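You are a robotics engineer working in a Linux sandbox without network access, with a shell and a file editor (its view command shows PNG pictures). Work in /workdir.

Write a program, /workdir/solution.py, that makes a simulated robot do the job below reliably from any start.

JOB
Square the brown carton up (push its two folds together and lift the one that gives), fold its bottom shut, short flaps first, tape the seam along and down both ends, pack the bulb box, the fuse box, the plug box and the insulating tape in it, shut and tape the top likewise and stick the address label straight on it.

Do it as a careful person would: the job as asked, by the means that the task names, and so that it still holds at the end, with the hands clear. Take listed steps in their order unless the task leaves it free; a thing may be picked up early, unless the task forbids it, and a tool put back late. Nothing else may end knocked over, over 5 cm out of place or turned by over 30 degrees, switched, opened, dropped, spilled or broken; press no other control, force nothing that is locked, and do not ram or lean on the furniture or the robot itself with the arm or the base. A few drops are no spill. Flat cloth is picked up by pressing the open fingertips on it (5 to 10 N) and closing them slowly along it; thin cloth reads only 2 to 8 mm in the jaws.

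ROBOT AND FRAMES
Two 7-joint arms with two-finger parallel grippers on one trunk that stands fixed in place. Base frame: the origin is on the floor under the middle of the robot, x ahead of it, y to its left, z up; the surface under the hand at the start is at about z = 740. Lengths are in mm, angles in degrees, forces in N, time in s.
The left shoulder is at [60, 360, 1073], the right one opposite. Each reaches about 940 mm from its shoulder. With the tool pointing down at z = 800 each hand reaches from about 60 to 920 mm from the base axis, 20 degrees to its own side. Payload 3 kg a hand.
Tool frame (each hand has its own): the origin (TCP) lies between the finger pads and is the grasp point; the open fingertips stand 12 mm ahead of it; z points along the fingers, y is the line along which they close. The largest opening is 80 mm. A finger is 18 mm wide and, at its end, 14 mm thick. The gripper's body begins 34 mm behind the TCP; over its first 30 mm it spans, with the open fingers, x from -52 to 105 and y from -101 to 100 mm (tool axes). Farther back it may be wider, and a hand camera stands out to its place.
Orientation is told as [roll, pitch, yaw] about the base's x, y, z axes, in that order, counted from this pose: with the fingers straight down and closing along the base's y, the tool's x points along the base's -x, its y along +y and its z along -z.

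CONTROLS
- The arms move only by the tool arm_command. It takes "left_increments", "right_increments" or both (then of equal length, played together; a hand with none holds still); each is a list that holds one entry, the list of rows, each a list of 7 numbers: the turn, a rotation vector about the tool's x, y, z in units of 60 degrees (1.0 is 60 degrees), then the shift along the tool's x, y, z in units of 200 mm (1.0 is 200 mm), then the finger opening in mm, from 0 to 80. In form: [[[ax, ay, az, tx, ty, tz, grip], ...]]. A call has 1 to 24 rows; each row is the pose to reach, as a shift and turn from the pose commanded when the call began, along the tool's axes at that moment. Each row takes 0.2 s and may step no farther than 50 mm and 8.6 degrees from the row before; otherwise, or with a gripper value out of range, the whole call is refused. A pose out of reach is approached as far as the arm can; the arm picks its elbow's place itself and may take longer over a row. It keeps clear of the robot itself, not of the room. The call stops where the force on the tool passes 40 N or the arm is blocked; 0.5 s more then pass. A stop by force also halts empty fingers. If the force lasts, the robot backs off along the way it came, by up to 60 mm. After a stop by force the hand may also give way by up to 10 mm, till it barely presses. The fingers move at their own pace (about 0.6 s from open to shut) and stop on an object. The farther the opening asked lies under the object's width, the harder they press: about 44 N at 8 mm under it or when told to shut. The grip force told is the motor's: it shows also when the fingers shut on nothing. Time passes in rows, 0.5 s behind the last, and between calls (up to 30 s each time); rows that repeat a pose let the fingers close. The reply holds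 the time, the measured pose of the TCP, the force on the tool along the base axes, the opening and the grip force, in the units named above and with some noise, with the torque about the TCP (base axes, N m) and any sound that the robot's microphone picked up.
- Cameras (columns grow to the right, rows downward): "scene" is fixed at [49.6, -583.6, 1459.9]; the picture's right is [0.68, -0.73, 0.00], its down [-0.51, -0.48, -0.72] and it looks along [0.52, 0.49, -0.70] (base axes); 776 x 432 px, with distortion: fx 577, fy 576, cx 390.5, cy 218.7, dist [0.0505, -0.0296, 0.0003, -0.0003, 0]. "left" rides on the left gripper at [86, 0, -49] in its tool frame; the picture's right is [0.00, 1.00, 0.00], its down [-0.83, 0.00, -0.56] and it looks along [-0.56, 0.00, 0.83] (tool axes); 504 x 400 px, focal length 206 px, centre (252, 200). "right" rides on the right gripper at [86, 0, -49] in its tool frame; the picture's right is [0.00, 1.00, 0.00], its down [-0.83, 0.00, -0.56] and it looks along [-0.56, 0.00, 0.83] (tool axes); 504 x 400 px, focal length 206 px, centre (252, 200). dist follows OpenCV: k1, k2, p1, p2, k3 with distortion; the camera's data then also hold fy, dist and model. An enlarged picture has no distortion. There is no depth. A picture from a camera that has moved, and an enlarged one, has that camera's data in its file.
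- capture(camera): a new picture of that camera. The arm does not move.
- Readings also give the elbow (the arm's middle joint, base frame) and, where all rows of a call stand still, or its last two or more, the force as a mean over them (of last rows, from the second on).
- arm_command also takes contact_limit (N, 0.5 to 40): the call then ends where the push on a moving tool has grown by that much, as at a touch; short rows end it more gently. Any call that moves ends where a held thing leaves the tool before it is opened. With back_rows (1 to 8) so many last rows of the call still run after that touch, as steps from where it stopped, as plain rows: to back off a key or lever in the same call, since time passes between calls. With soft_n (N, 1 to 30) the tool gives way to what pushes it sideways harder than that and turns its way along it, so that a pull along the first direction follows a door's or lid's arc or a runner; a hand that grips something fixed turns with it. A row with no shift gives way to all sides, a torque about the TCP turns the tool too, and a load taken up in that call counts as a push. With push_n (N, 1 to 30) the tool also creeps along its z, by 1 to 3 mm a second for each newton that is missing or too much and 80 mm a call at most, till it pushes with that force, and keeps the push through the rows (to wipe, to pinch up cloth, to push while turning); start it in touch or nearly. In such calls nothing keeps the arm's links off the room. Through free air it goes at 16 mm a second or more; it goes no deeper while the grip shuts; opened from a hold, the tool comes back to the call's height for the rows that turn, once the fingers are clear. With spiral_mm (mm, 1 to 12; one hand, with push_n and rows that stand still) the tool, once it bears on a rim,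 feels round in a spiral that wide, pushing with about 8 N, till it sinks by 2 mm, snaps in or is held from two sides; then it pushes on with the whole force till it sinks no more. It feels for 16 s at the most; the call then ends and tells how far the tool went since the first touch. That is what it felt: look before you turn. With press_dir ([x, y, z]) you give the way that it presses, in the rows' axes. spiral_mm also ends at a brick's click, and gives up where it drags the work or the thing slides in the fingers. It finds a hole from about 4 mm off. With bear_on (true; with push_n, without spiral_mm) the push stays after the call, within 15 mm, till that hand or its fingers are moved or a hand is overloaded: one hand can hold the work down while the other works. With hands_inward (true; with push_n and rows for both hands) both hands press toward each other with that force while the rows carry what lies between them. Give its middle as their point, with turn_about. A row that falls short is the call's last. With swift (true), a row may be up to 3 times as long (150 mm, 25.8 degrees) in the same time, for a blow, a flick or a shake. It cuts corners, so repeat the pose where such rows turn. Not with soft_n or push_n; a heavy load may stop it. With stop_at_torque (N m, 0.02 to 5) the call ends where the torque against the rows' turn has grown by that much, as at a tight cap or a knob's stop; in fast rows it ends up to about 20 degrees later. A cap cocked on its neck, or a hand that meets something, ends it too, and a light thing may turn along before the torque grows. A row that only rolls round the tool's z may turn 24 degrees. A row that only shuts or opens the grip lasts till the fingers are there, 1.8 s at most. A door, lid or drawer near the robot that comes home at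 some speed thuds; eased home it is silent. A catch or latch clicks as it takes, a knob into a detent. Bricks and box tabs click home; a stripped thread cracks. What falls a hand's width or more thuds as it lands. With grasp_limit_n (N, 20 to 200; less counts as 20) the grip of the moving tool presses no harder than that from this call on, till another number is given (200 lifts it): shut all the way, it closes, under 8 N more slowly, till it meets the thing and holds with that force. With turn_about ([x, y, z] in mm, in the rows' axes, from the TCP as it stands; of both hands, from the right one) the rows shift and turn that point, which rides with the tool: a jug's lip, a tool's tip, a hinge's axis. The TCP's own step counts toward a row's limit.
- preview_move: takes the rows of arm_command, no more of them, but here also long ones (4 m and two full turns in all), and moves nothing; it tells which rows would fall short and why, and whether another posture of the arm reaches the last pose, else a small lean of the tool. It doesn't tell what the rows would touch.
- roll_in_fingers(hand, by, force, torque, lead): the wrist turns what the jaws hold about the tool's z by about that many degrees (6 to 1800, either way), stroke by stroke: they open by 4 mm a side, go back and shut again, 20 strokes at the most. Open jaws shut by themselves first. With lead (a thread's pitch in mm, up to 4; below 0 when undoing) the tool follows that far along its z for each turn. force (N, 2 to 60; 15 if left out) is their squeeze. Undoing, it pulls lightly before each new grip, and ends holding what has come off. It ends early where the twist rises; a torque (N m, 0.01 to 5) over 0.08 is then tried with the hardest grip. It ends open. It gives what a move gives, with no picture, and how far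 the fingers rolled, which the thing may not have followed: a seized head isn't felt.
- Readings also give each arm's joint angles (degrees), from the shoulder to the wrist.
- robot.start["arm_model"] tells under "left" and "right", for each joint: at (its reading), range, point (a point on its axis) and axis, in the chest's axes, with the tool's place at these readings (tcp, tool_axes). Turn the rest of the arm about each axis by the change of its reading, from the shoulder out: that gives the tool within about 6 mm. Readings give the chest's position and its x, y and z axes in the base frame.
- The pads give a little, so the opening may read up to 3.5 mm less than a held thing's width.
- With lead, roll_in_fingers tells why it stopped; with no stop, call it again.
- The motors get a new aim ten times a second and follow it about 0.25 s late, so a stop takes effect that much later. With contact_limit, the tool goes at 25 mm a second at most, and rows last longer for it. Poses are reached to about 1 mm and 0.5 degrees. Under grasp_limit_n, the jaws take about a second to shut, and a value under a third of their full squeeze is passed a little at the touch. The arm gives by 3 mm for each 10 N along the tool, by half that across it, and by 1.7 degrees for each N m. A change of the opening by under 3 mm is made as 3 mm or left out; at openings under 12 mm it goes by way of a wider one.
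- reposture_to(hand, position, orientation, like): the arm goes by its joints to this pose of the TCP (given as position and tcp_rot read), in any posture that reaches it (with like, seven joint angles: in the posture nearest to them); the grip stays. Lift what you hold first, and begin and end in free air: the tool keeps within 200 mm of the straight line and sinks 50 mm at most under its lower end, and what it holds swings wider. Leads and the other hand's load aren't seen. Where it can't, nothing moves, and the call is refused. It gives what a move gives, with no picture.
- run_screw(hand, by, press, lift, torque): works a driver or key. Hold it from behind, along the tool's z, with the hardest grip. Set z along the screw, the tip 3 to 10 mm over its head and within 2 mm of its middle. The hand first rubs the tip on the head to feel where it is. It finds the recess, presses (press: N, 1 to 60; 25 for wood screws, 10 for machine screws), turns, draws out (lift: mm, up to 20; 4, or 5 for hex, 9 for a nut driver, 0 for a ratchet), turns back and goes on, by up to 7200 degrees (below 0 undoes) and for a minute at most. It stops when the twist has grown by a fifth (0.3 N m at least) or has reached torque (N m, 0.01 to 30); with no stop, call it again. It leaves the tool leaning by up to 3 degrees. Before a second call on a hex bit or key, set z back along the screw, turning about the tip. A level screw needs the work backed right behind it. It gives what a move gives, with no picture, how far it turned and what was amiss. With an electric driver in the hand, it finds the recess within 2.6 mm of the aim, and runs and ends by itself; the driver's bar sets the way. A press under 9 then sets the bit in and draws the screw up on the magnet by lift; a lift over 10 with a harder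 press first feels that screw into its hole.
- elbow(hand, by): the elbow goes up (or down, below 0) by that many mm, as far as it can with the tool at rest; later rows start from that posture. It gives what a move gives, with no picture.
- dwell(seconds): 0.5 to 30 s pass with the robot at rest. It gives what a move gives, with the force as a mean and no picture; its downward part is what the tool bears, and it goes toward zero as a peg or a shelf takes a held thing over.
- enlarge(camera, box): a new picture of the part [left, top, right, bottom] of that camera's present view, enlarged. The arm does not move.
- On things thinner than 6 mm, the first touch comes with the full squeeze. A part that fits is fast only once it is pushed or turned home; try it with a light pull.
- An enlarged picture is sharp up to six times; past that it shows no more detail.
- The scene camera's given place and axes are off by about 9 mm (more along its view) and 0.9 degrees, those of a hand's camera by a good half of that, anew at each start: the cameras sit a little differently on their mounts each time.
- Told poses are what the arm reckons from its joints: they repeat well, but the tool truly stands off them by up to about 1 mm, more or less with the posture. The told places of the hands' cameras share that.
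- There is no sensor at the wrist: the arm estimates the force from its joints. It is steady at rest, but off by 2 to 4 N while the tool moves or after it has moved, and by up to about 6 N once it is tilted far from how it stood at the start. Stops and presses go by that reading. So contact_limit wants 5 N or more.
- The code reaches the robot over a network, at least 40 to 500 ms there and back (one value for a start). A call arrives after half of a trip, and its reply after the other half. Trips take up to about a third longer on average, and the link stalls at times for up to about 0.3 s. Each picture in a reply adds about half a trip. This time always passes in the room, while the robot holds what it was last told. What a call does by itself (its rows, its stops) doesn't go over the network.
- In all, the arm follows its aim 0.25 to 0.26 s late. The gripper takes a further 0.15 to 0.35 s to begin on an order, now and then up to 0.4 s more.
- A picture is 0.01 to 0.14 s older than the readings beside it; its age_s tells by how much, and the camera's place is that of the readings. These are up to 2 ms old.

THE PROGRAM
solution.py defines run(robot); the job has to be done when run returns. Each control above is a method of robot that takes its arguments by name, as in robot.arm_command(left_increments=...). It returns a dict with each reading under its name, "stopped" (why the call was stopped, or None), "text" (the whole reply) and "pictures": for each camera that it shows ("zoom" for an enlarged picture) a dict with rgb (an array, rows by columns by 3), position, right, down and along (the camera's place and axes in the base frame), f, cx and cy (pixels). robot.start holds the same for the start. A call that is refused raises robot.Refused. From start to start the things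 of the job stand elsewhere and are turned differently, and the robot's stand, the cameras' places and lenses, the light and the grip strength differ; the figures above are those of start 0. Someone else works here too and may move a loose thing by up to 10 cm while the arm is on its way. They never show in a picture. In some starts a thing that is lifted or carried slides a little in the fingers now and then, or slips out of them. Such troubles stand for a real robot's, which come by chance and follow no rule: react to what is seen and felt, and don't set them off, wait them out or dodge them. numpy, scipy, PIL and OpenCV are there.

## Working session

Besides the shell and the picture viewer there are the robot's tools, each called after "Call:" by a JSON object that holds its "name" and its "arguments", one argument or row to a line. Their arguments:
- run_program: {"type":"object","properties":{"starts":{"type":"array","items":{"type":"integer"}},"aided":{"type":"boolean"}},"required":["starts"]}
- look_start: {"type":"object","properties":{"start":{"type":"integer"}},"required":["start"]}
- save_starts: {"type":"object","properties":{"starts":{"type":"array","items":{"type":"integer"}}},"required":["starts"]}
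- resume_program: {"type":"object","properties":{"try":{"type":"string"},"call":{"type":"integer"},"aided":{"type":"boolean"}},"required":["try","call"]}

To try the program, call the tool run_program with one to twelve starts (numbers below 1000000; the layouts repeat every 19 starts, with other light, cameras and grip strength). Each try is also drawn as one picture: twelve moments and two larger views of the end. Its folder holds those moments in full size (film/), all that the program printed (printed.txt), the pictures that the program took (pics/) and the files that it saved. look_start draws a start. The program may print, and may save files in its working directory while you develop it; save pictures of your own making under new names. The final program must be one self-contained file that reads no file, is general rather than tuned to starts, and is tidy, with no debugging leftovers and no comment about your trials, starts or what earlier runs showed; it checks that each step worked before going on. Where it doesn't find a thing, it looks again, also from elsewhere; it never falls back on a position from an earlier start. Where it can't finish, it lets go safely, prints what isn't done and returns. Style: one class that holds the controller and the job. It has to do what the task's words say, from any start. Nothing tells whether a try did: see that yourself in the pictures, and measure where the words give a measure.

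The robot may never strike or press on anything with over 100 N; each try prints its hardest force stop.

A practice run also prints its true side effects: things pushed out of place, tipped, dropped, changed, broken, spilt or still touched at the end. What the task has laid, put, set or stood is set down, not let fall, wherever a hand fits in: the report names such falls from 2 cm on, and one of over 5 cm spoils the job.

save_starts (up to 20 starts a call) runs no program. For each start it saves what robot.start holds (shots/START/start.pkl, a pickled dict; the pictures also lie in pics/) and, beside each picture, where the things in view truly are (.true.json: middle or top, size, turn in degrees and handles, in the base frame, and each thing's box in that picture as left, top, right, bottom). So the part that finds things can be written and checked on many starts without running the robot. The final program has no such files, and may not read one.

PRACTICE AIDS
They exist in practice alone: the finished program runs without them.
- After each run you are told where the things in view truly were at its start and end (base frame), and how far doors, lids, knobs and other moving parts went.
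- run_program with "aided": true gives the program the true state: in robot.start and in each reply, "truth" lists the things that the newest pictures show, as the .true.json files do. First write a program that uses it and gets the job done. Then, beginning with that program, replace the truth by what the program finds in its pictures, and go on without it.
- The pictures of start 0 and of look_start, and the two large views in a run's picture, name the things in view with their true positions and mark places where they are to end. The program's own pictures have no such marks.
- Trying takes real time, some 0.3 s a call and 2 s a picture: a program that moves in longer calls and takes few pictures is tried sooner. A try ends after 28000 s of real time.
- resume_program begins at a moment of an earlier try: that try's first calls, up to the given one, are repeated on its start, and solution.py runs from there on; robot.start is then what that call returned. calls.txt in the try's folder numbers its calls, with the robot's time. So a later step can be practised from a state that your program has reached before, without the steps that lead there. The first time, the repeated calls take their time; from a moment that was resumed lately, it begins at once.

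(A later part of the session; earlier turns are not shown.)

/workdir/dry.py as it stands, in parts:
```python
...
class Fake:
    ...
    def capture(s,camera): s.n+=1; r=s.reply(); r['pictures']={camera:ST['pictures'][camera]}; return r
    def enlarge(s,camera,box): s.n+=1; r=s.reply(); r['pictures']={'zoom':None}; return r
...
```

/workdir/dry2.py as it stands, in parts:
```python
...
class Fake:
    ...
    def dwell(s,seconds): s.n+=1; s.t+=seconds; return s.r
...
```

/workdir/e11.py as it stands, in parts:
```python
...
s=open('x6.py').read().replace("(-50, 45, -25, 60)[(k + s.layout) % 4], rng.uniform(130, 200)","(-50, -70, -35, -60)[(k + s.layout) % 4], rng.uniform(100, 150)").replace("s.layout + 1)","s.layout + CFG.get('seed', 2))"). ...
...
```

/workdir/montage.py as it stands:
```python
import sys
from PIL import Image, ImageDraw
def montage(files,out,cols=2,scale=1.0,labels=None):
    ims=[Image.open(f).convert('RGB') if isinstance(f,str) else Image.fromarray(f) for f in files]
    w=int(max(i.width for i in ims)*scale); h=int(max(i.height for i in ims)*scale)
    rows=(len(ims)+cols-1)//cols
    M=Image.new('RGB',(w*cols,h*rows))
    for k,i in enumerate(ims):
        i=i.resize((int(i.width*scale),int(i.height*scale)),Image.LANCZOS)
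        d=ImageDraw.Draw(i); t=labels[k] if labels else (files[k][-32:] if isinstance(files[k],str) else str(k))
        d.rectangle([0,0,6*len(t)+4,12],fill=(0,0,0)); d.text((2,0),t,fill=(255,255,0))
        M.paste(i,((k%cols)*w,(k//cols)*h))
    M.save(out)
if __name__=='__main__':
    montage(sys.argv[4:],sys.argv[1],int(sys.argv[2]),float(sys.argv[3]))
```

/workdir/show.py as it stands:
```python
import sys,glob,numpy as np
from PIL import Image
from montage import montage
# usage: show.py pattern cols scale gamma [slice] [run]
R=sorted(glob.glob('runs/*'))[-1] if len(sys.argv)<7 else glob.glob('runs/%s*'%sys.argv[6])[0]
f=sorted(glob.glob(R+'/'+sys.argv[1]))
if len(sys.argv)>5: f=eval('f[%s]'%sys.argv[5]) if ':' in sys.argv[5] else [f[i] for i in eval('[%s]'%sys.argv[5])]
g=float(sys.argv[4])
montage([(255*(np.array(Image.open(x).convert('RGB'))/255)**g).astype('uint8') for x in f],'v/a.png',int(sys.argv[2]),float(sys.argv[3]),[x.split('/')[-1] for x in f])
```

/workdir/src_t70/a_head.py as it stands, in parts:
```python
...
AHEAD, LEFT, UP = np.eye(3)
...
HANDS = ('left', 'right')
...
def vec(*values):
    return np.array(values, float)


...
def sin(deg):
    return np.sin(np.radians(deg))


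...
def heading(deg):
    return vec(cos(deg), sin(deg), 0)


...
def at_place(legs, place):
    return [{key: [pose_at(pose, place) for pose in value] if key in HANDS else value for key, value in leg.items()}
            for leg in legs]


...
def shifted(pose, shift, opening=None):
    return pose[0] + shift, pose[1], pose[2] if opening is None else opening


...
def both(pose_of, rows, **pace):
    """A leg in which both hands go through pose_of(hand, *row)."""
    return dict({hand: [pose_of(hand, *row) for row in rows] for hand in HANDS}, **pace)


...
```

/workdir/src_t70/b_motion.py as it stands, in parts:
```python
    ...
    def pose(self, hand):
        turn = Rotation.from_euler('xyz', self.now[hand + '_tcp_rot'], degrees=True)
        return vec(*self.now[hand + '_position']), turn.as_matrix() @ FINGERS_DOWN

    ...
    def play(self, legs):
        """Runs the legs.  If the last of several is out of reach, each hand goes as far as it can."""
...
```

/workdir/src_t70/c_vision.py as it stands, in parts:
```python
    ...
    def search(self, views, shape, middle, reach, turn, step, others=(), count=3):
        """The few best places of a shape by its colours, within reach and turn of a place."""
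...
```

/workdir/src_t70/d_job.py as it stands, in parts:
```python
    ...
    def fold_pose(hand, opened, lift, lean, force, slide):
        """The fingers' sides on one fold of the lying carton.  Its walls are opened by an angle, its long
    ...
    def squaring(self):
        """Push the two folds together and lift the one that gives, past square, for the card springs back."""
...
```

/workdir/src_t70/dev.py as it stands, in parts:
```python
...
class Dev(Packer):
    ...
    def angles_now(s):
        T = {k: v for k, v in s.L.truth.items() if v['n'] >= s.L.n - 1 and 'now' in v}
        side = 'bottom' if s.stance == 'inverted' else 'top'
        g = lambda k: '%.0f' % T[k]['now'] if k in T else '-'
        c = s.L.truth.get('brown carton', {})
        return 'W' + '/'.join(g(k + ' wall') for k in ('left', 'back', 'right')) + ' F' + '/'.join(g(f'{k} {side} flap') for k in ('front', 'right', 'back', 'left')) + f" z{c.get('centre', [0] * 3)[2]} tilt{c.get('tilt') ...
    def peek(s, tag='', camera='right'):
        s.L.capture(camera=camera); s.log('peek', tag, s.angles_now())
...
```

Call:
{"name": "resume_program", "arguments": {
  "try": "124_start165",
  "call": 617,
  "aided": true
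}}

```text
start 165: the program ran to its end; ended at 1357 s after 27 calls; force stops 1, the hardest at 44 N; side effects: none; picture: runs/127_start165/film.png
truly, at the start (base frame, mm): brown carton middle [621.0, -154.0, 742.0], turned -91.0 degrees; bulb box middle [577.0, 95.0, 760.0], turned 3.0 degrees; brown carton inside top [576.0, -153.0, 818.0], turned -91.0 degrees; fuse box middle [505.0, 190.0, 752.0], turned -87.0 degrees; plug box middle [641.0, 180.0, 760.0], turned -59.0 degrees; insulating tape middle [575.0, 21.0, 749.0], turned -105.0 degrees; address label middle [738.0, 99.0, 815.0], turned -82.0 degrees; brown carton back bottom flap middle [529.0, -302.0, 751.0], turned to 0.0 degrees (shut 90.0, open 0.0); brown carton right bottom flap middle [533.0, -337.0, 744.0], turned to -0.0 degrees (shut 90.0, open 0.0); brown carton front bottom flap middle [532.0, -152.0, 742.0], turned to 0.0 degrees (shut 90.0, open 0.0); brown carton left bottom flap middle [537.0, -117.0, 748.0], turned to 0.0 degrees (shut 90.0, open 0.0); brown carton back wall middle [618.0, -304.0, 751.0], turned to 178.0 degrees (shut 90.0, open 0.0); brown carton right wall middle [618.0, -339.0, 744.0], turned to 2.0 degrees (shut 90.0, open 0.0); brown carton left wall middle [622.0, -119.0, 748.0], turned to 2.0 degrees (shut 90.0, open 0.0); brown carton back top flap middle [707.0, -305.0, 751.0], turned to 0.0 degrees (shut 90.0, open 0.0); label feeder middle [764.0, 102.0, 777.0], turned -82.0 degrees
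truly, at the end (base frame, mm): brown carton middle [543.0, -4.0, 792.0], turned 31.0 degrees; plug box middle [564.0, -30.0, 763.0], turned 31.0 degrees; insulating tape middle [564.0, -32.0, 793.0], turned 45.0 degrees; address label middle [738.0, 99.0, 815.0], turned -82.0 degrees; brown carton front top flap middle [555.0, -24.0, 873.0], turned to 37.7 degrees (shut 90.0, open 0.0); brown carton back top flap middle [612.0, -107.0, 867.0], turned to 52.0 degrees (shut 90.0, open 0.0); brown carton left top flap middle [522.0, -106.0, 839.0], turned to 89.6 degrees (shut 90.0, open 0.0); brown carton right top flap middle [649.0, -31.0, 840.0], turned to 88.6 degrees (shut 90.0, open 0.0); brown carton left wall middle [490.0, -127.0, 792.0], turned to 88.0 degrees (shut 90.0, open 0.0); brown carton back wall middle [627.0, -133.0, 792.0], turned to 92.0 degrees (shut 90.0, open 0.0); brown carton right wall middle [681.0, -10.0, 792.0], turned to 88.0 degrees (shut 90.0, open 0.0); brown carton front bottom flap middle [563.0, -37.0, 742.0], turned to 90.0 degrees (shut 90.0, open 0.0); brown carton right bottom flap middle [649.0, -31.0, 745.0], turned to 89.7 degrees (shut 90.0, open 0.0); label feeder middle [764.0, 102.0, 777.0], turned -82.0 degrees
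truly, parts that move: brown carton back bottom flap turns from 90 (shut) to 0 (open) degrees: 0 at the start, 0 to 90.3 on the way, 90 at the end; brown carton right bottom flap turns from 90 (shut) to 0 (open) degrees: -0 at the start, -0.2 to 148.4 on the way, 89.7 at the end; brown carton front bottom flap turns from 90 (shut) to 0 (open) degrees: 0 at the start, 0 to 90.2 on the way, 90 at the end; brown carton left bottom flap turns from 90 (shut) to 0 (open) degrees: 0 at the start, -0.3 to 147.4 on the way, 89.7 at the end; brown carton back wall turns from 90 (shut) to 0 (open) degrees: 178 at the start, 46.2 to 178 on the way, 92 at the end; brown carton right wall turns from 90 (shut) to 0 (open) degrees: 2 at the start, 2 to 133.8 on the way, 88 at the end; brown carton left wall turns from 90 (shut) to 0 (open) degrees: 2 at the start, 2 to 133.8 on the way, 88 at the end; brown carton back top flap turns from 90 (shut) to 0 (open) degrees: 0 at the start, -88.2 to 88.3 on the way, 52 at the end
```

```bash
cd /workdir; cut -c1-300 runs/127_start165/log.txt | sed 's/T\[[^]]*\]//g'; cat t70_0.txt t70_1.txt | wc -l; cat t70_0.txt t70_1.txt | grep -v "{} " 
```

```text
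# left at [545 -4 828.6] meant [544.6 -3.1 826.7] turn 0.424346237641849 [2.5, -0.4, 5.5] [38.8 29.4 0.2 118.7 121.3 16.2 -47.9]
# right at [616.7 -126.3 829.2] meant [617.6 -128.5 826.7] turn 0.44721341386027263 [-3.7, 0.3, 7.7] [1.8 38.6 12.5 103.6 38.1 59.7 -43.8]
62 capture t0 {'camera': 'scene'} 
# peek hold W88/92/- F87/-/87/90 z792.0 tilt90
63 capture t0 {'camera': 'left'} 
# peek hold W88/92/- F87/-/87/90 z792.0 tilt90
64 capture t0 {'camera': 'right'} 
# peek hold W88/92/- F87/-/87/90 z792.0 tilt90
65 arm_com t1312   |l [534 15 963] [-42 0 30] F[-1 0 0]  w80.0 g0 q[36 9 4 131 88 13 -14] |r [628 -147 963] [41 0 30] F[-2 0 2]  w80.0 g0 q[-1 26 12 103 36 71 -36]
66 repostu t1314   |l [520 -35 1055] [-32 -15 -22] F[0 0 -1]  w80.0 g0 q[35 3 2 124 45 39 -22]
67 repostu t1316   |l [514 61 1106] [0 -1 -62] F[-1 1 -1]  w80.0 g0 q[32 -2 1 116 0 65 -29]
68 repostu t1318   |r [505 -187 1105] [0 -1 58] F[-1 1 1]  w80.0 g0 q[11 -14 9 129 3 64 -39]
69 arm_com t1319   |l [514 61 1106] [0 -1 -62] F[-1 1 0]  w80.0 g0 q[32 -2 1 116 0 65 -29] |r [505 -187 1106] [0 -1 58] F[-1 1 1]  w80.0 g0 q[11 -14 9 129 3 65 -39]
70 enlarge t0 {'camera': 'left'} 
71 enlarge t0 {'camera': 'right'} 
# carton upright [580.7 -64.1 30.3] moved [-0.4 1.7 0.1] err [-0.3 -1.1 0.3] skew -2.1 [52 86 49 90] up0.75 W88/92/88 F38/89/51/90 z792.0 tilt90
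72 capture t0 {'camera': 'scene'} 
# peek free W88/92/88 F38/89/51/90 z792.0 tilt90
73 repostu t1322   |l [500 -2 1071] [-22 -15 -38] F[-1 2 0]  w80.0 g0 q[33 -1 1 124 32 49 -26]
74 repostu t1324   |l [511 0 1033] [-40 -12 -4] F[-1 1 1]  w80.0 g0 q[34 0 2 132 62 32 -23]
75 repostu t1325   |l [505 66 967] [-42 0 30] F[-1 0 0]  w80.0 g0 q[34 1 3 140 93 15 -20]
76 repostu t1327   |r [657 -194 967] [42 0 30] F[-3 -1 3]  w80.0 g0 q[-2 30 9 95 34 78 -39]
77 arm_com t1329   |l [508 60 870] [-42 0 30] F[0 2 0]  w80.0 g0 q[34 16 2 133 118 17 -48] |r [653 -188 870] [42 0 30] F[-3 -1 2]  w80.0 g0 q[-2 38 9 97 35 69 -44]
78 arm_com t1334   |l [545 -4 829] [-42 0 30] F[0 -1 6]  w80.0 g0 q[39 29 0 119 122 16 -48] |r [616 -125 829] [42 0 30] F[-4 2 6]  w80.0 g0 q[2 39 12 104 38 60 -44]
79 dwell t1346 {'seconds': 12}  |l [544 -3 829] [-42 0 30] F[0 -1 5]  w80.0 g0 q[39 29 0 119 121 16 -48] |r [616 -125 828] [42 0 30] F[-4 2 7]  w80.0 g0 q[2 39 12 104 38 60 -44]
80 capture t0 {'camera': 'scene'} 
# peek hold W88/92/88 F86/90/88/90 z792.0 tilt90
81 arm_com t1350   |l [534 16 965] [-42 0 30] F[-1 0 -2]  w80.0 g0 q[36 9 4 131 89 12 -14] |r [627 -144 964] [42 0 30] F[-2 -1 1]  w80.0 g0 q[0 26 12 102 36 72 -37]
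82 repostu t1352   |l [519 -33 1057] [-32 -16 -22] F[1 1 0]  w80.0 g0 q[34 3 2 124 45 39 -22]
83 repostu t1354   |l [514 62 1106] [0 -1 -62] F[0 0 -1]  w80.0 g0 q[32 -3 1 117 0 65 -29]
84 repostu t1356   |r [504 -185 1106] [0 -1 58] F[0 0 1]  w80.0 g0 q[11 -14 10 129 3 64 -39]
85 arm_com t1357   |l [514 62 1107] [0 -1 -62] F[-1 -1 0]  w80.0 g0 q[32 -3 1 117 1 65 -29] |r [505 -185 1107] [0 -1 58] F[0 0 1]  w80.0 g0 q[11 -14 10 129 3 64 -39]
86 enlarge t0 {'camera': 'left'} 
87 enlarge t0 {'camera': 'right'} 
# carton upright [584.8 -69.4 31.5] moved [4.1 -5.3 1.2] err [-0.2 -0.9 0.5] skew -2.1 [53 86 38 90] up0.84 W88/92/88 F38/89/52/90 z792.0 tilt90
116
114 surveys
114 surveys
```

View /workdir/runs/127_start165/film.png

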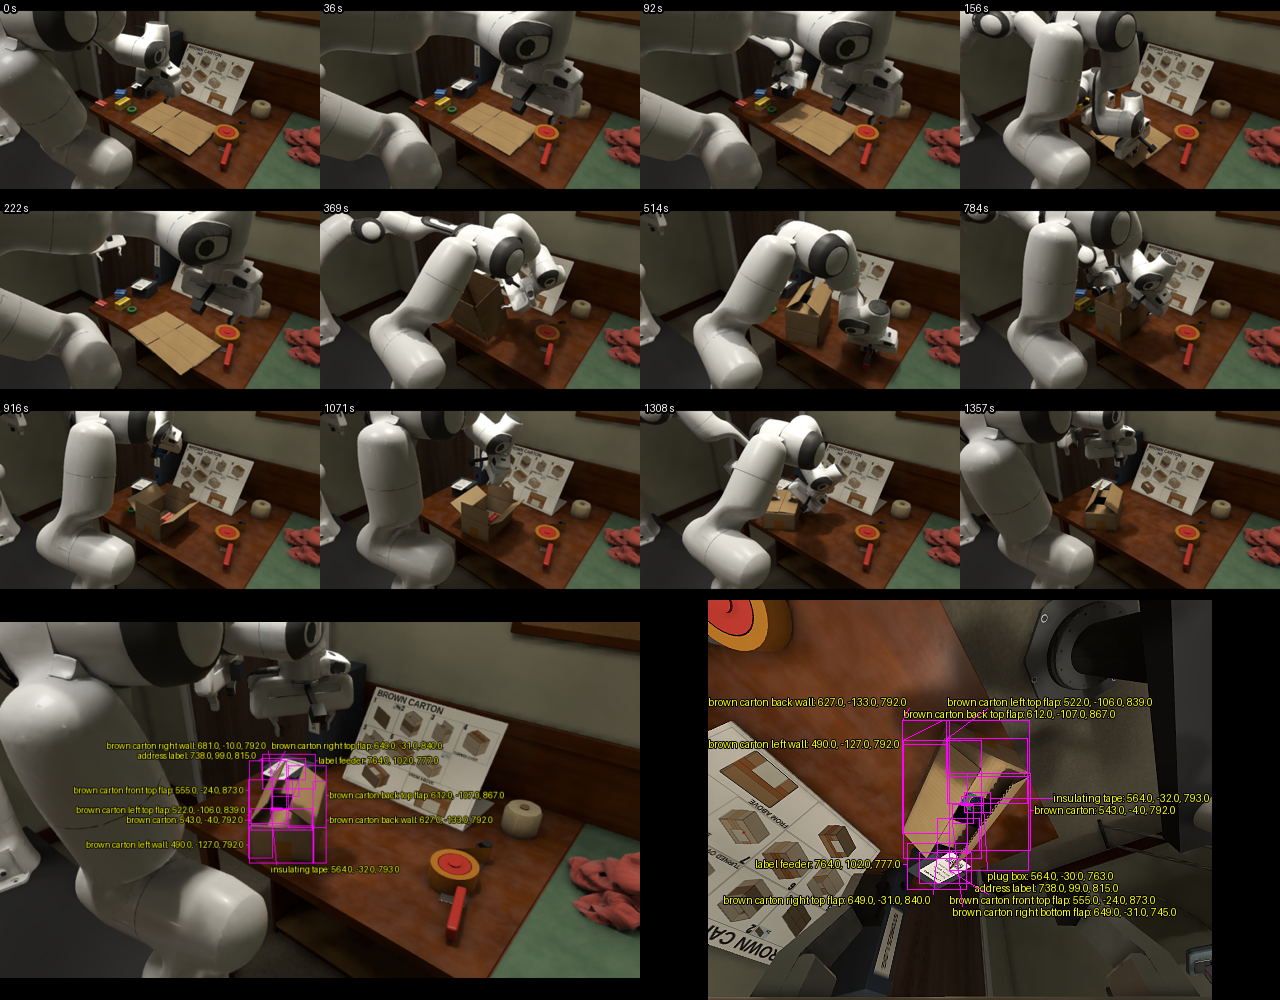

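```bash
cd /workdir && python3 - <<'E'
import glob,re,collections,numpy as np
q=np.array([[float(x) for x in l.split(' q ')[1].split(' {')[0].split()] for f in('t70_0.txt','t70_1.txt') for l in open(f) if ' q ' in l]); print('min q',q.min(0),'median',np.median(q,0))
C={4:collections.Counter(),16:collections.Counter()}; odd=[]
for f in sorted(glob.glob('runs/*/log.txt')):
    if int(f[5:8])<78: continue
    L=[l for l in open(f) if l.startswith('# ')]; ph=None; last=None
    for l in L+['# PHASE 99']:
        if l.startswith('# PHASE'):
            if ph in C and last:
                m=re.search(r'\[([^\]]*)\] (up|in)[^W]*W\S* F(\S*) ',last)
                if m:
                    t=m.group(3).split('/'); e=m.group(1).split()
                    v=[t[0],t[2]] if t[0]!='-' and t[2]!='-' else ['e'+e[0],'e'+e[2]]
                    for x in v: C[ph][x]+=1
                    if min(float(x.lstrip('e')) for x in v)<47: odd.append((f[5:17],ph,v))
            ph=int(l.split()[2]); last=None
        elif l.startswith('# carton'): last=l
for p in C: print(p,sorted(C[p].items()))
print(odd)
E
grep -A3 'PHASE 14' runs/126_start16[8]/log.txt | grep '^#' | cut -c1-200;  grep '^# ' runs/126_start168/log.txt | sed -n '/PHASE 9/,/PHASE 17/p' | grep -E 'carton up|PHASE (9|14|15|16)' | cut -c1-200
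```

```text
min q [0.35 0.33 0.54 0.59 0.37 0.26 0.3  0.6 ] median [0.535 0.51  0.84  0.84  0.54  0.405 0.48  0.7  ]
4 [('49', 1), ('50', 13), ('51', 26), ('52', 92), ('53', 8)]
16 [('48', 1), ('49', 14), ('50', 19), ('51', 47), ('52', 21)]
[]
# PHASE 14 raising the flaps
# PHASE 9 spreading the flaps
# carton upright [563.9 -301.8 -1 ] moved [2.5 0.9 0.1] err [-0.1 1.2 0 ] skew -1.6 [-49 3 -48 -0] up0.82 up0.52 W88/92/- F-51/1/-51/0 z792.0 tilt90
# PHASE 14 raising the flaps
# carton upright [564.6 -302.1 -1 ] moved [0.7 -0.3 -0 ] err [0.6 0.9 0 ] skew -1.7 [-49 3 -48 -1] up0.81 W88/92/- F-51/1/-51/0 z792.0 tilt90
# carton upright [561.9 -301.9 -0.7] moved [-2.7 0.2 0.2] err [-2.1 2.1 0.3] skew -1.6 [-7 1 -6 2] up0.82 up0.55 W88/92/- F-7/1/-7/0 z792.0 tilt90
# PHASE 15 folding the short top flaps
# carton upright [547.2 -251.3 89.7] moved [7.2 2.8 -0.3] err [0.2 1.7 -0.3] skew -2.2 [-6 2 -7 -0] up0.81 W88/92/88 F-7/1/-6/0 z792.0 tilt90
# carton upright [547.7 -250.1 90 ] moved [0.5 1.1 0.3] err [0.2 1.4 0 ] skew -1.9 [-6 89 -7 86] up0.84 up0.70 W88/92/88 F-7/90/-7/89 z792.0 tilt90
# PHASE 16 folding the long top flaps
# carton upright [523.3 -259.3 30.1] moved [1.3 -5.2 0.1] err [-0.7 1.7 0.1] skew -2.0 [-7 87 -7 90] up0.83 up0.28 W88/92/88 F-7/90/-6/89 z792.0 tilt90
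# carton upright [523.6 -259.9 30.1] moved [0.3 -0.7 0 ] err [-0.4 1.1 0.1] skew -2.0 [51 88 50 91] up0.84 up0.50 W88/92/88 F49/90/51/89 z792.0 tilt90
```

```bash
cd /workdir && python3 - <<'E'
import glob,re,numpy as np
rows=[]
for f in sorted(glob.glob('runs/*/log.txt')):
    if int(f[5:8])<78: continue
    L=open(f).read().split('\n'); desk=None; st=None
    for l in L:
        if l.startswith('# survey'): desk=float(l.split('desk ')[1].split()[0]); lay=l.split()[3]
        if l.startswith('# station'): st=[float(x) for x in l.split('[')[1].strip('] ').split()]
        if "'seconds': 20" in l and desk:
            F=[[int(x) for x in m.split()] for m in re.findall(r'F\[([^\]]*)\]',l)]
            rows.append((round(st[0]-desk+180*np.sin(np.radians(st[2]))),round(st[0]-desk),round(st[2]),F[0][2]+F[1][2],lay,f[5:17]))
rows.sort()
for r in rows[:22]: print(r)
print(len(rows),'max force of rest',max(r[3] for r in rows[22:]))
E
sed -n 281,286p src/a_head.py
```

```text
(57, 92, -11, -1, '13', '102_start108')
(57, 92, -11, 0, '13', '095_start70/')
(65, 96, -10, 19, '13', '126_start165')
(69, 98, -9, 0, '13', '105_start127')
(107, 138, -10, -3, '4', '090_start42/')
(108, 138, -10, 1, '4', '096_start80/')
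(108, 139, -10, 2, '4', '110_start137')
(109, 111, -1, -2, '8', '096_start84/')
(111, 110, 0, 0, '8', '105_start122')
(113, 112, 0, 2, '8', '095_start65/')
(124, 123, 0, 0, '1', '114_start153')
(137, 137, 0, 0, '1', '095_start58/')
(143, 142, 0, 3, '1', '115_start153')
(152, 152, 0, -1, '10', '090_start48/')
(153, 151, 0, -3, '10', '096_start86/')
(153, 152, 0, 0, '1', '096_start92/')
(153, 152, 0, 3, '3', '090_start41/')
(153, 152, 0, 3, '3', '096_start79/')
(154, 152, 1, 0, '10', '105_start124')
(181, 147, 11, -3, '12', '105_start126')
(182, 148, 11, 0, '12', '096_start88/')
(192, 191, 0, 1, '12', '090_start50/')
74 max force of rest 4
def penalty(value, good, bad):
    """Nothing while a value is on the good side, 10 at the bad mark, and very much beyond that."""
    share = np.maximum((good - value) / (good - bad), 0)
    return 10 * np.minimum(share, 3) ** 2 + 100 * (share > 1)
```

```bash
cd /workdir && cat > x81.py <<'E'

class Exp(Dev):
    def shots(s, tag):
        s.log(tag, *[f"{h} {s.now[h + '_position']} F{s.now[h + '_force']}" for h in HANDS])
        for h in HANDS: s.L.enlarge(camera=h, box=[132, 190, 372, 380])
        s.L.capture(camera='scene'); s.log(s.angles_now())
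    def run(s):
        here = vec(543, -230.9, -9.8); s.trail = []
        legs = at_place(s.squaring(), here)
        s.aim = {h: legs[3][h][-1] for h in HANDS}
        s.aim = {h: (*s.pose(h), 40) for h in HANDS}
        s.shots('start'); s.play(legs[3:5]); s.shots('20')
        arc = legs[5]
        for i in (1, 3, 6):
            s.play([dict(arc, wait=0, **{h: arc[h][{1: 0, 3: 2, 6: 4}[i]:i + 1] for h in HANDS})]); s.shots('row %d' % i)
        s.now = s.L.dwell(seconds=18); s.shots('held'); s.play(legs[6:]); s.peek('end', 'scene')
E
python3 mk.py from=126_start165:1 exp=x81.py; sed -n 96,104p runs/126_start165/calls.txt
```

```text
126_start165 call 60
96 176.1 s reposture_to
97 177.6 s reposture_to
98 180.4 s reposture_to
99 182.5 s arm_command
100 185.0 s arm_command
101 186.8 s arm_command
102 188.7 s arm_command
103 191.8 s arm_command
104 197.3 s arm_command
```

Call:
{"name": "resume_program", "arguments": {
  "try": "126_start165",
  "call": 101,
  "aided": true
}}

```text
start 165: the program ran to its end; ended at 200 s after 14 calls; force stops 1, the hardest at 41 N; side effects: none; picture: runs/128_start165/film.png
truly, at the start (base frame, mm): brown carton middle [621.0, -154.0, 742.0], turned -91.0 degrees; bulb box middle [577.0, 95.0, 760.0], turned 3.0 degrees; brown carton inside top [576.0, -153.0, 818.0], turned -91.0 degrees; fuse box middle [505.0, 190.0, 752.0], turned -87.0 degrees; plug box middle [641.0, 180.0, 760.0], turned -59.0 degrees; insulating tape middle [575.0, 21.0, 749.0], turned -105.0 degrees; address label middle [738.0, 99.0, 815.0], turned -82.0 degrees; brown carton back bottom flap middle [529.0, -302.0, 751.0], turned to 0.0 degrees (shut 90.0, open 0.0); brown carton right bottom flap middle [533.0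, -337.0, 744.0], turned to -0.0 degrees (shut 90.0, open 0.0); brown carton front bottom flap middle [532.0, -152.0, 742.0], turned to 0.0 degrees (shut 90.0, open 0.0); brown carton left bottom flap middle [537.0, -117.0, 748.0], turned to 0.0 degrees (shut 90.0, open 0.0); brown carton back wall middle [618.0, -304.0, 751.0], turned to 178.0 degrees (shut 90.0, open 0.0); brown carton right wall middle [618.0, -339.0, 744.0], turned to 2.0 degrees (shut 90.0, open 0.0); brown carton left wall middle [622.0, -119.0, 748.0], turned to 2.0 degrees (shut 90.0, open 0.0); brown carton back top flap middle [707.0, -305.0, 751.0], turned to 0.0 degrees (shut 90.0, open 0.0); label feeder middle [764.0, 102.0, 777.0], turned -82.0 degrees
truly, at the end (base frame, mm): brown carton middle [554.0, -186.0, 742.0], turned -100.0 degrees; bulb box middle [577.0, 95.0, 760.0], turned 3.0 degrees; brown carton inside top [510.0, -178.0, 819.0], turned -100.0 degrees; fuse box middle [505.0, 190.0, 752.0], turned -87.0 degrees; plug box middle [641.0, 180.0, 760.0], turned -59.0 degrees; insulating tape middle [575.0, 21.0, 749.0], turned -105.0 degrees; address label middle [738.0, 99.0, 815.0], turned -82.0 degrees; brown carton left wall middle [560.0, -152.0, 748.0], turned to 2.0 degrees (shut 90.0, open 0.0); brown carton left bottom flap middle [477.0, -137.0, 748.0], turned to 0.1 degrees (shut 90.0, open 0.0); brown carton left top flap middle [644.0, -166.0, 749.0], turned to -0.7 degrees (shut 90.0, open 0.0); brown carton right wall middle [522.0, -369.0, 744.0], turned to 2.0 degrees (shut 90.0, open 0.0); brown carton back wall middle [528.0, -334.0, 751.0], turned to 178.0 degrees (shut 90.0, open 0.0); brown carton right bottom flap middle [438.0, -353.0, 744.0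], turned to -0.2 degrees (shut 90.0, open 0.0); brown carton right top flap middle [605.0, -383.0, 745.0], turned to 0.2 degrees (shut 90.0, open 0.0); brown carton front bottom flap middle [467.0, -171.0, 742.0], turned to 0.1 degrees (shut 90.0, open 0.0); brown carton front top flap middle [642.0, -202.0, 742.0], turned to 0.5 degrees (shut 90.0, open 0.0)
truly, parts that move: brown carton back bottom flap turns from 90 (shut) to 0 (open) degrees: 0 at the start, 0 to 0.6 on the way, 0.6 at the end; brown carton right bottom flap turns from 90 (shut) to 0 (open) degrees: -0 at the start, -0.2 to -0 on the way, -0.2 at the end; brown carton front bottom flap turns from 90 (shut) to 0 (open) degrees: 0 at the start, 0 to 0.1 on the way, 0.1 at the end; brown carton left bottom flap turns from 90 (shut) to 0 (open) degrees: 0 at the start, 0 to 0.4 on the way, 0.1 at the end; brown carton back wall turns from 90 (shut) to 0 (open) degrees: 178 at the start, 177.9 to 178 on the way, 178 at the end; brown carton right wall turns from 90 (shut) to 0 (open) degrees: 2 at the start, 2 to 2.1 on the way, 2 at the end; brown carton left wall turns from 90 (shut) to 0 (open) degrees: 2 at the start, 2 to 2.1 on the way, 2 at the end; brown carton back top flap turns from 90 (shut) to 0 (open) degrees: 0 at the start, 0 to 0 on the way, 0 at the end
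CRASH RuntimeError('stopped in row 3 (left hand): the force on the tool passed its limit at 41 N (the readings are from after the stop); the commanded pose is now the measured one') run:2572/run:2588/play:404
```

```bash
cd /workdir && cut -c1-420 runs/128_start165/log.txt; python3 show.py 'pics/*zoom.png' 2 1.4 0.6 '-2:' 128; for r in 102_start108 095_start70 105_start127; do grep -B7 "'seconds': 20" runs/$r/log.txt | head -5 | cut -c1-250 | sed 's/q\[[^]]*\]//g'; echo; done
```

```text
# start left [577.1, -35.2, 752.5] F[-0.1, 1.0, 0.4] right [509.4, -426.4, 753.7] F[-0.8, 2.1, 1.4]
62 enlarge t0 {'camera': 'left'} 
63 enlarge t0 {'camera': 'right'} 
64 capture t0 {'camera': 'scene'} 
# W2/178/2 F-/-0/-/0 z742.0 tilt0
65 arm_com t191   |l [578 -40 752] [0 1 -100] F[2 23 5] T[0.04 0.04 -0.14] w39.7 g0 q[30 47 8 100 -11 35 -55] |r [510 -420 754] [0 0 80] F[-5 -22 3] T[-0.32 -0.35 0.3] w39.5 g0 q[-6 26 -1 143 2 11 -89]
66 arm_com t194   |l [577 -36 759] [0 0 -100] F[1 9 -2] T[-0.03 -0.1 0.01] w39.7 g0 q[30 45 8 101 -11 35 -55] |r [511 -416 794] [0 0 80] F[-3 -8 0] T[-0.39 -0.23 0.04] w39.6 g1 q[-5 18 -2 145 1 16 -87]
# 20 left [576.7, -36.4, 758.9] F[0.7, 8.9, -2.4] right [510.9, -416.3, 794.3] F[-2.9, -7.6, -0.1]
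67 enlarge t0 {'camera': 'left'} 
68 enlarge t0 {'camera': 'right'} 
69 capture t0 {'camera': 'scene'} 
# W2/178/2 F-/-0/-/0 z757.0 tilt5
70 arm_com t198   |l [574 -64 791] [0 -8 -100] F[5 30 -5] T[0.24 -0.09 -0.11] w39.8 g0 q[24 43 16 102 -5 32 -60] |r [506 -443 842] [0 1 80] F[-4 -30 4] T[-0.43 -0.01 0.2] w39.5 g0 q[-8 10 -3 146 0 23 -90]
# row 1 left [573.6, -64.3, 790.9] F[4.7, 29.9, -5.2] right [506.2, -443.2, 841.8] F[-4.1, -29.9, 3.6]
71 enlarge t0 {'camera': 'left'} 
72 enlarge t0 {'camera': 'right'} 
73 capture t0 {'camera': 'scene'} 
# W2/178/2 F-/-0/-/0 z795.0 tilt7
74 arm_com t200  STOP stopped in row 3 (left hand): the force on the tool passed its limit at 41 N (the readings are from after the stop); the commanded pose is now the measured one |l [574 -70 796] [-1 -10 -100] F[0 0 0] T[-0.26 0.04 0.12] w39.7 g0 q[23 43 17 102 -4 33 -61] |r [506 -448 846] [0 1 80] F[0 0 0] T[-0.06 -0.03 0.03] w39.5 g0 q[-8 10 -3 146 -1 23 -90] >>stopped in row 3 (left hand): the force on the tool
91 repostu t174   |r [503 -428 893] [0 0 78] F[2 -1 1] T[0.17 -0.06 0.07] w80.0 g0 
92 arm_com t177   |l [582 -38 769] [0 0 -101] F[1 -1 0] T[-0.03 0.13 0.11] w39.8 g0  |r [503 -428 770] [0 0 78] F[1 -1 1] T[0.22 -0.05 0.23] w40.0 g0 
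93 arm_com t178   |l [582 -37 753] [0 0 -101] F[1 0 0] T[-0.21 0.06 0.06] w39.8 g0  |r [503 -428 753] [0 0 78] F[1 0 0] T[0.11 -0.3 0.03] w40.0 g0 
94 arm_com t180   |l [583 -42 753] [0 1 -101] F[5 24 4] T[-0.21 0.13 -0.38] w39.5 g0  |r [504 -421 754] [0 0 78] F[-3 -25 0] T[-0.09 -0.23 0.09] w40.0 g0 
95 arm_com t184   |l [582 -41 759] [0 0 -101] F[4 6 0] T[0.02 0.21 -0.08] w39.8 g1  |r [506 -418 794] [0 0 78] F[0 -8 1] T[0.07 0.09 -0.05] w40.0 g0 

92 repostu t152   |r [500 -429 894] [0 0 79] F[0 -1 3] T[0.09 -0.02 -0.07] w80.0 g0 
93 arm_com t154   |l [578 -40 769] [0 0 -101] F[0 -2 0] T[0.09 0.16 0.08] w39.4 g0  |r [500 -429 770] [0 0 79] F[-1 0 2] T[0.04 -0.2 -0.02] w40.0 g0 
94 arm_com t156   |l [577 -40 752] [0 0 -101] F[1 -1 0] T[0.03 0.1 0.02] w39.4 g0  |r [499 -430 754] [0 0 79] F[-1 -1 2] T[0.13 -0.13 0.12] w40.0 g0 
95 arm_com t158   |l [580 -44 753] [0 1 -101] F[5 24 4] T[0.14 0.01 -0.25] w39.4 g0  |r [501 -423 754] [0 0 78] F[-5 -27 2] T[0.04 -0.14 0.33] w40.0 g0 
96 arm_com t161   |l [578 -42 758] [0 0 -101] F[3 8 -1] T[0.19 0.14 -0.05] w39.4 g0  |r [502 -418 795] [0 0 78] F[-4 -11 2] T[0.24 -0.24 0.05] w40.0 g0 

93 repostu t169   |r [517 -427 894] [0 0 81] F[2 2 -1] T[-0.28 0.13 -0.16] w80.0 g0 
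94 arm_com t171   |l [580 -35 769] [0 0 -99] F[-2 0 -1] T[-0.16 -0.3 0.19] w39.9 g0  |r [516 -427 769] [0 0 81] F[1 4 0] T[-0.47 0.03 -0.21] w39.9 g0 
95 arm_com t173   |l [580 -35 752] [0 0 -99] F[-1 0 1] T[-0.13 -0.07 0.0] w39.9 g1  |r [516 -427 753] [0 0 81] F[2 2 -1] T[-0.25 0.33 -0.13] w39.9 g0 
96 arm_com t175   |l [582 -39 752] [0 1 -99] F[3 25 5] T[0.08 -0.3 -0.33] w39.9 g0  |r [518 -421 754] [0 0 81] F[-3 -24 3] T[-0.33 0.3 0.21] w40.1 g0 
97 arm_com t178   |l [580 -37 758] [0 0 -99] F[1 9 -2] T[-0.16 -0.25 -0.05] w39.9 g0  |r [518 -416 794] [0 0 81] F[1 -4 -1] T[-0.63 0.33 -0.22] w39.9 g0 
```

View /workdir/v/a.png

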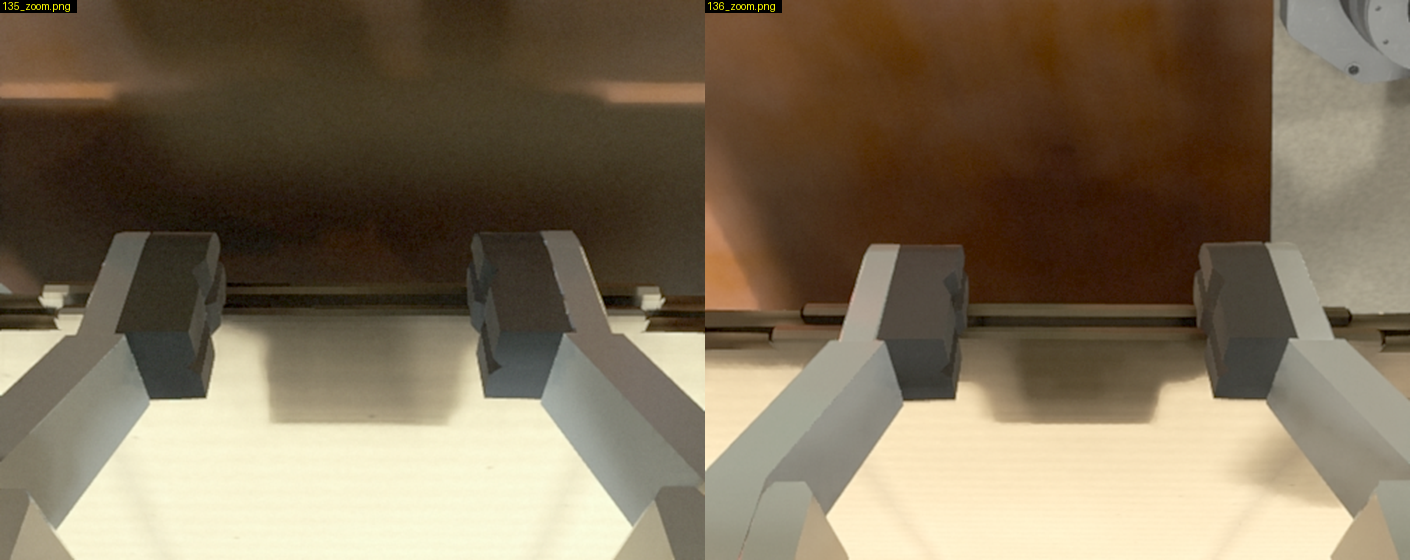

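```bash
cd /workdir && sed -n 320,340p src/a_head.py; grep -n "station\|w39\|w40" runs/126_start168/log.txt | head -8 | cut -c1-140;  grep -n "station\|w39\|w40" runs/126_start170/log.txt | head -9 | cut -c1-140
cat > x82.py <<'E'

class Exp(Dev):
    def wall(s):
        s.L.capture(camera='right'); T = s.L.truth
        return next((180 - T[k]['now'] if 'back' in k else T[k]['now']) for k in ('left wall', 'right wall', 'back wall') if T[k]['n'] == s.L.n)
    def run(s):
        l, r = s.pose('left')[0], s.pose('right')[0]
        here = vec(*(l + r)[:2] / 2, np.degrees(np.arctan2(*(l - r)[1::-1])) - 90); s.trail = []
        s.aim = {h: (*s.pose(h), 40) for h in HANDS}
        def go(lean, force, up, step=3):
            s.play(at_place([both(lambda h: shifted(s.fold_pose(h, 2, 0, lean, force, 0), up * UP), [()], step=step, turn=3, hold=2)], here))
            F = vec(*s.now['left_force']) - s.now['right_force']
            return F @ heading(here[2] + 90) / 2
        for lean, up in (((0, 0), 0), ((0, 0), 8), ((8, 0), 8), ((0, -8), 8), ((8, -8), 8), ((-8, 8), 8), ((16, -16), 8), ((0, -16), 0)):
            go((0, 0), 12, 0); go((0, 0), 12, up); go(lean, 12, up); out = []
            for force in range(16, 50, 4):
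                F = go(lean, force, up); w = s.wall(); out.append('%.0f:%.1f' % (F, w))
                if w > 5 or F > 34: break
            s.log(lean, up, *out)
            go(lean, 12, up); go((0, 0), 12, up); go((0, 0), 12, 0); go((0, 0), -6, 0); s.log('  free', s.wall())
E
python3 mk.py from=126_start165:1 exp=x82.py
```

```text
def touching(point, axes, spot, opening):
    """The pose that brings a spot of the tool frame to a point."""
    return point - axes @ spot, axes, opening


def shifted(pose, shift, opening=None):
    return pose[0] + shift, pose[1], pose[2] if opening is None else opening


def leaning(hand, lean):
    """Fingers down and closing along y, with the hand leaning out to its own side."""
    return about(AHEAD, -SIDE[hand] * lean) @ FINGERS_DOWN


def both(pose_of, rows, **pace):
    """A leg in which both hands go through pose_of(hand, *row)."""
    return dict({hand: [pose_of(hand, *row) for row in rows] for hand in HANDS}, **pace)


class Packer:
    """The controller of both arms and their cameras, and the job."""
63:# station [510 -230.1 20 ]
83:# station [502.5 -231.5 18.6]
87:81 arm_com t135   |l [439 -43 813] [0 0 -71] F[1 0 -1] T[0.03 0.09 -0.11] w40.0 g0 q[28 28 18 126 -17 29 -12] |r [566 -420 814] [0 0 109]
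88:82 arm_com t137 {'contact_limit': 15}  |l [439 -43 769] [0 0 -71] F[0 0 1] T[0.13 -0.09 0.05] w40.0 g0 q[30 34 15 124 -20 25 -10] |r [566
89:83 arm_com t139   |l [439 -44 753] [0 0 -71] F[0 0 0] T[0.12 -0.07 0.11] w40.0 g0 q[31 36 14 123 -21 23 -10] |r [566 -420 754] [0 0 109] 
90:84 arm_com t140   |l [442 -49 752] [0 1 -71] F[-9 25 6] T[0.16 -0.17 -0.38] w40.0 g0 q[31 37 14 121 -21 26 -10] |r [564 -416 756] [0 1 10
91:85 arm_com t143   |l [440 -46 759] [0 0 -71] F[-3 7 -2] T[0.25 -0.05 -0.13] w40.0 g0 q[31 35 14 123 -21 25 -10] |r [562 -409 795] [0 0 10
92:86 arm_com t149   |l [483 -175 866] [0 -28 -71] F[1 3 -1] T[-0.2 0.09 -0.03] w40.0 g0 q[25 36 26 115 -15 7 -14] |r [574 -444 879] [0 0 10
62:# station [474 -180.6 0 ]
107:# station [474 -180.6 0 ]
124:# station [471.8 -181.3 0.3]
128:111 arm_com t187   |l [471 18 813] [0 0 -90] F[0 1 1] T[-0.03 0.01 -0.09] w39.9 g0 q[19 26 19 129 -18 28 -37] |r [473 -380 814] [0 0 90]
129:112 arm_com t189 {'contact_limit': 15}  |l [470 17 769] [0 0 -90] F[0 0 1] T[0.05 -0.04 -0.03] w39.9 g0 q[22 32 15 128 -22 23 -34] |r [4
130:113 arm_com t191   |l [471 18 752] [0 0 -90] F[-1 0 1] T[-0.01 -0.13 0.0] w39.9 g0 q[23 34 14 127 -23 21 -34] |r [472 -380 754] [0 0 90]
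131:114 arm_com t193   |l [473 13 752] [0 1 -90] F[0 30 8] T[0.13 -0.25 -0.32] w39.9 g0 q[24 35 14 125 -23 23 -33] |r [473 -374 754] [0 0 90
132:115 arm_com t196   |l [472 14 759] [0 0 -90] F[-1 8 -1] T[0.04 -0.01 -0.04] w39.9 g0 q[23 34 15 126 -22 23 -34] |r [472 -369 794] [0 0 9
133:116 arm_com t201   |l [472 -122 866] [0 -28 -90] F[-1 2 -1] T[-0.13 -0.22 0.09] w39.9 g0 q[5 36 42 123 -6 11 -46] |r [473 -405 879] [0 0
126_start165 call 60
```

Call:
{"name": "resume_program", "arguments": {
  "try": "126_start165",
  "call": 101,
  "aided": true
}}

```text
start 165: the program ran to its end; ended at 360 s after 153 calls; force stops 0; side effects: none; picture: runs/129_start165/film.png
truly, at the start (base frame, mm): brown carton middle [621.0, -154.0, 742.0], turned -91.0 degrees; bulb box middle [577.0, 95.0, 760.0], turned 3.0 degrees; brown carton inside top [576.0, -153.0, 818.0], turned -91.0 degrees; fuse box middle [505.0, 190.0, 752.0], turned -87.0 degrees; plug box middle [641.0, 180.0, 760.0], turned -59.0 degrees; insulating tape middle [575.0, 21.0, 749.0], turned -105.0 degrees; address label middle [738.0, 99.0, 815.0], turned -82.0 degrees; brown carton back bottom flap middle [529.0, -302.0, 751.0], turned to 0.0 degrees (shut 90.0, open 0.0); brown carton right bottom flap middle [533.0, -337.0, 744.0], turned to -0.0 degrees (shut 90.0, open 0.0); brown carton front bottom flap middle [532.0, -152.0, 742.0], turned to 0.0 degrees (shut 90.0, open 0.0); brown carton left bottom flap middle [537.0, -117.0, 748.0], turned to 0.0 degrees (shut 90.0, open 0.0); brown carton back wall middle [618.0, -304.0, 751.0], turned to 178.0 degrees (shut 90.0, open 0.0); brown carton right wall middle [618.0, -339.0, 744.0], turned to 2.0 degrees (shut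 90.0, open 0.0); brown carton left wall middle [622.0, -119.0, 748.0], turned to 2.0 degrees (shut 90.0, open 0.0); brown carton back top flap middle [707.0, -305.0, 751.0], turned to 0.0 degrees (shut 90.0, open 0.0); label feeder middle [764.0, 102.0, 777.0], turned -82.0 degrees
truly, at the end (base frame, mm): brown carton middle [555.0, -157.0, 742.0], turned -100.0 degrees; brown carton inside top [511.0, -149.0, 818.0], turned -100.0 degrees; insulating tape middle [575.0, 21.0, 749.0], turned -105.0 degrees; address label middle [738.0, 99.0, 815.0], turned -82.0 degrees; brown carton left wall middle [561.0, -122.0, 748.0], turned to 2.0 degrees (shut 90.0, open 0.0); brown carton right wall middle [524.0, -339.0, 744.0], turned to 2.0 degrees (shut 90.0, open 0.0); brown carton left top flap middle [645.0, -137.0, 748.0], turned to 0.0 degrees (shut 90.0, open 0.0); brown carton left bottom flap middle [478.0, -108.0, 748.0], turned to 0.3 degrees (shut 90.0, open 0.0); brown carton back wall middle [530.0, -305.0, 751.0], turned to 178.0 degrees (shut 90.0, open 0.0); brown carton right top flap middle [608.0, -354.0, 744.0], turned to 0.1 degrees (shut 90.0, open 0.0); brown carton right bottom flap middle [440.0, -325.0, 744.0], turned to -0.1 degrees (shut 90.0, open 0.0); brown carton front top flap middle [643.0, -172.0, 742.0], turned to 0.3 degrees (shut 90.0, open 0.0); brown carton front bottom flap middle [468.0, -142.0, 742.0], turned to 0.0 degrees (shut 90.0, open 0.0); brown carton back top flap middle [618.0, -320.0, 751.0], turned to 0.0 degrees (shut 90.0, open 0.0); brown carton back bottom flap middle [442.0, -289.0, 751.0], turned to 0.5 degrees (shut 90.0, open 0.0); red tape gun middle [653.0, -494.0, 769.0], turned 14.0 degrees
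truly, parts that move: brown carton back bottom flap turns from 90 (shut) to 0 (open) degrees: 0 at the start, 0 to 0.6 on the way, 0.5 at the end; brown carton right bottom flap turns from 90 (shut) to 0 (open) degrees: -0 at the start, -0.1 to -0 on the way, -0.1 at the end; brown carton front bottom flap turns from 90 (shut) to 0 (open) degrees: 0 at the start, 0 to 0 on the way, 0 at the end; brown carton left bottom flap turns from 90 (shut) to 0 (open) degrees: 0 at the start, 0 to 0.4 on the way, 0.3 at the end; brown carton back wall turns from 90 (shut) to 0 (open) degrees: 178 at the start, 173.8 to 178 on the way, 178 at the end; brown carton right wall turns from 90 (shut) to 0 (open) degrees: 2 at the start, 2 to 6.2 on the way, 2 at the end; brown carton left wall turns from 90 (shut) to 0 (open) degrees: 2 at the start, 2 to 6.2 on the way, 2 at the end; brown carton back top flap turns from 90 (shut) to 0 (open) degrees: 0 at the start, 0 to 0 on the way, 0 at the end
```

Call:
{"name": "resume_program", "arguments": {
  "try": "126_start168",
  "call": 83,
  "aided": true
}}

```text
start 168: the program ran to its end; ended at 191 s after 57 calls; force stops 1, the hardest at 40 N; side effects: parcel right is still touched; parcel back is still touched; parcel left is still touched; picture: runs/130_start168/film.png
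truly, at the start (base frame, mm): brown carton middle [476.0, -148.0, 742.0], turned -96.0 degrees; bulb box middle [393.0, 10.0, 760.0], turned -4.0 degrees; brown carton inside top [431.0, -143.0, 818.0], turned -96.0 degrees; fuse box middle [368.0, 87.0, 752.0], turned -72.0 degrees; plug box middle [477.0, 128.0, 760.0], turned 150.0 degrees; insulating tape middle [503.0, 10.0, 749.0], turned 90.0 degrees; address label middle [608.0, 75.0, 815.0], turned -90.0 degrees; brown carton back top flap middle [548.0, -307.0, 751.0], turned to 0.0 degrees (shut 90.0, open 0.0); brown carton front top flap middle [564.0, -158.0, 742.0], turned to 0.0 degrees (shut 90.0, open 0.0); brown carton left top flap middle [564.0, -122.0, 748.0], turned to 0.0 degrees (shut 90.0, open 0.0); brown carton back wall middle [459.0, -297.0, 751.0], turned to 178.0 degrees (shut 90.0, open 0.0); brown carton right top flap middle [540.0, -341.0, 744.0], turned to -0.0 degrees (shut 90.0, open 0.0); brown carton left wall middle [480.0, -113.0, 748.0], turned to 2.0 degrees (shut 90.0, open 0.0); brown carton right wall middle [455.0, -332.0, 744.0], turned to 2.0 degrees (shut 90.0, open 0.0); box file middle [863.0, 65.0, 890.0], turned -88.0 degrees; brown carton back bottom flap middle [371.0, -287.0, 751.0], turned to 0.0 degrees (shut 90.0, open 0.0)
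truly, at the end (base frame, mm): brown carton middle [481.0, -160.0, 742.0], turned -72.0 degrees; bulb box middle [351.0, -38.0, 760.0], turned -4.0 degrees; insulating tape middle [503.0, 10.0, 749.0], turned 90.0 degrees; address label middle [608.0, 75.0, 815.0], turned -90.0 degrees; brown carton left wall middle [470.0, -126.0, 748.0], turned to 2.0 degrees (shut 90.0, open 0.0); brown carton right wall middle [540.0, -335.0, 744.0], turned to 2.0 degrees (shut 90.0, open 0.0); brown carton left bottom flap middle [389.0, -153.0, 748.0], turned to 0.0 degrees (shut 90.0, open 0.0); brown carton back wall middle [528.0, -302.0, 751.0], turned to 178.0 degrees (shut 90.0, open 0.0); brown carton right bottom flap middle [459.0, -362.0, 744.0], turned to -0.0 degrees (shut 90.0, open 0.0); brown carton right top flap middle [620.0, -308.0, 744.0], turned to -0.0 degrees (shut 90.0, open 0.0); brown carton left top flap middle [550.0, -99.0, 748.0], turned to 0.0 degrees (shut 90.0, open 0.0); brown carton front bottom flap middle [397.0, -188.0, 742.0], turned to 0.0 degrees (shut 90.0, open 0.0); brown carton back bottom flap middle [444.0, -330.0, 751.0], turned to 0.0 degrees (shut 90.0, open 0.0); brown carton back top flap middle [613.0, -274.0, 751.0], turned to 0.0 degrees (shut 90.0, open 0.0); brown carton front top flap middle [565.0, -131.0, 742.0], turned to 0.1 degrees (shut 90.0, open 0.0); red tape gun middle [507.0, -581.0, 769.0], turned 10.0 degrees
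truly, parts that move: brown carton back top flap turns from 90 (shut) to 0 (open) degrees: 0 at the start, 0 to 0 on the way, 0 at the end; brown carton front top flap turns from 90 (shut) to 0 (open) degrees: 0 at the start, 0 to 0.1 on the way, 0.1 at the end; brown carton left top flap turns from 90 (shut) to 0 (open) degrees: 0 at the start, 0 to 0 on the way, 0 at the end; brown carton back wall turns from 90 (shut) to 0 (open) degrees: 178 at the start, 174 to 178 on the way, 178 at the end; brown carton right top flap turns from 90 (shut) to 0 (open) degrees: -0 at the start, -0 to -0 on the way, -0 at the end; brown carton left wall turns from 90 (shut) to 0 (open) degrees: 2 at the start, 2 to 6 on the way, 2 at the end; brown carton right wall turns from 90 (shut) to 0 (open) degrees: 2 at the start, 2 to 6 on the way, 2 at the end; brown carton back bottom flap turns from 90 (shut) to 0 (open) degrees: 0 at the start, 0 to 0 on the way, 0 at the end
CRASH RuntimeError('stopped in row 3 (left hand): the force on the tool passed its limit at 40 N (the readings are from after the stop); the commanded pose is now the measured one') run:2593/go:2584/play:404
```

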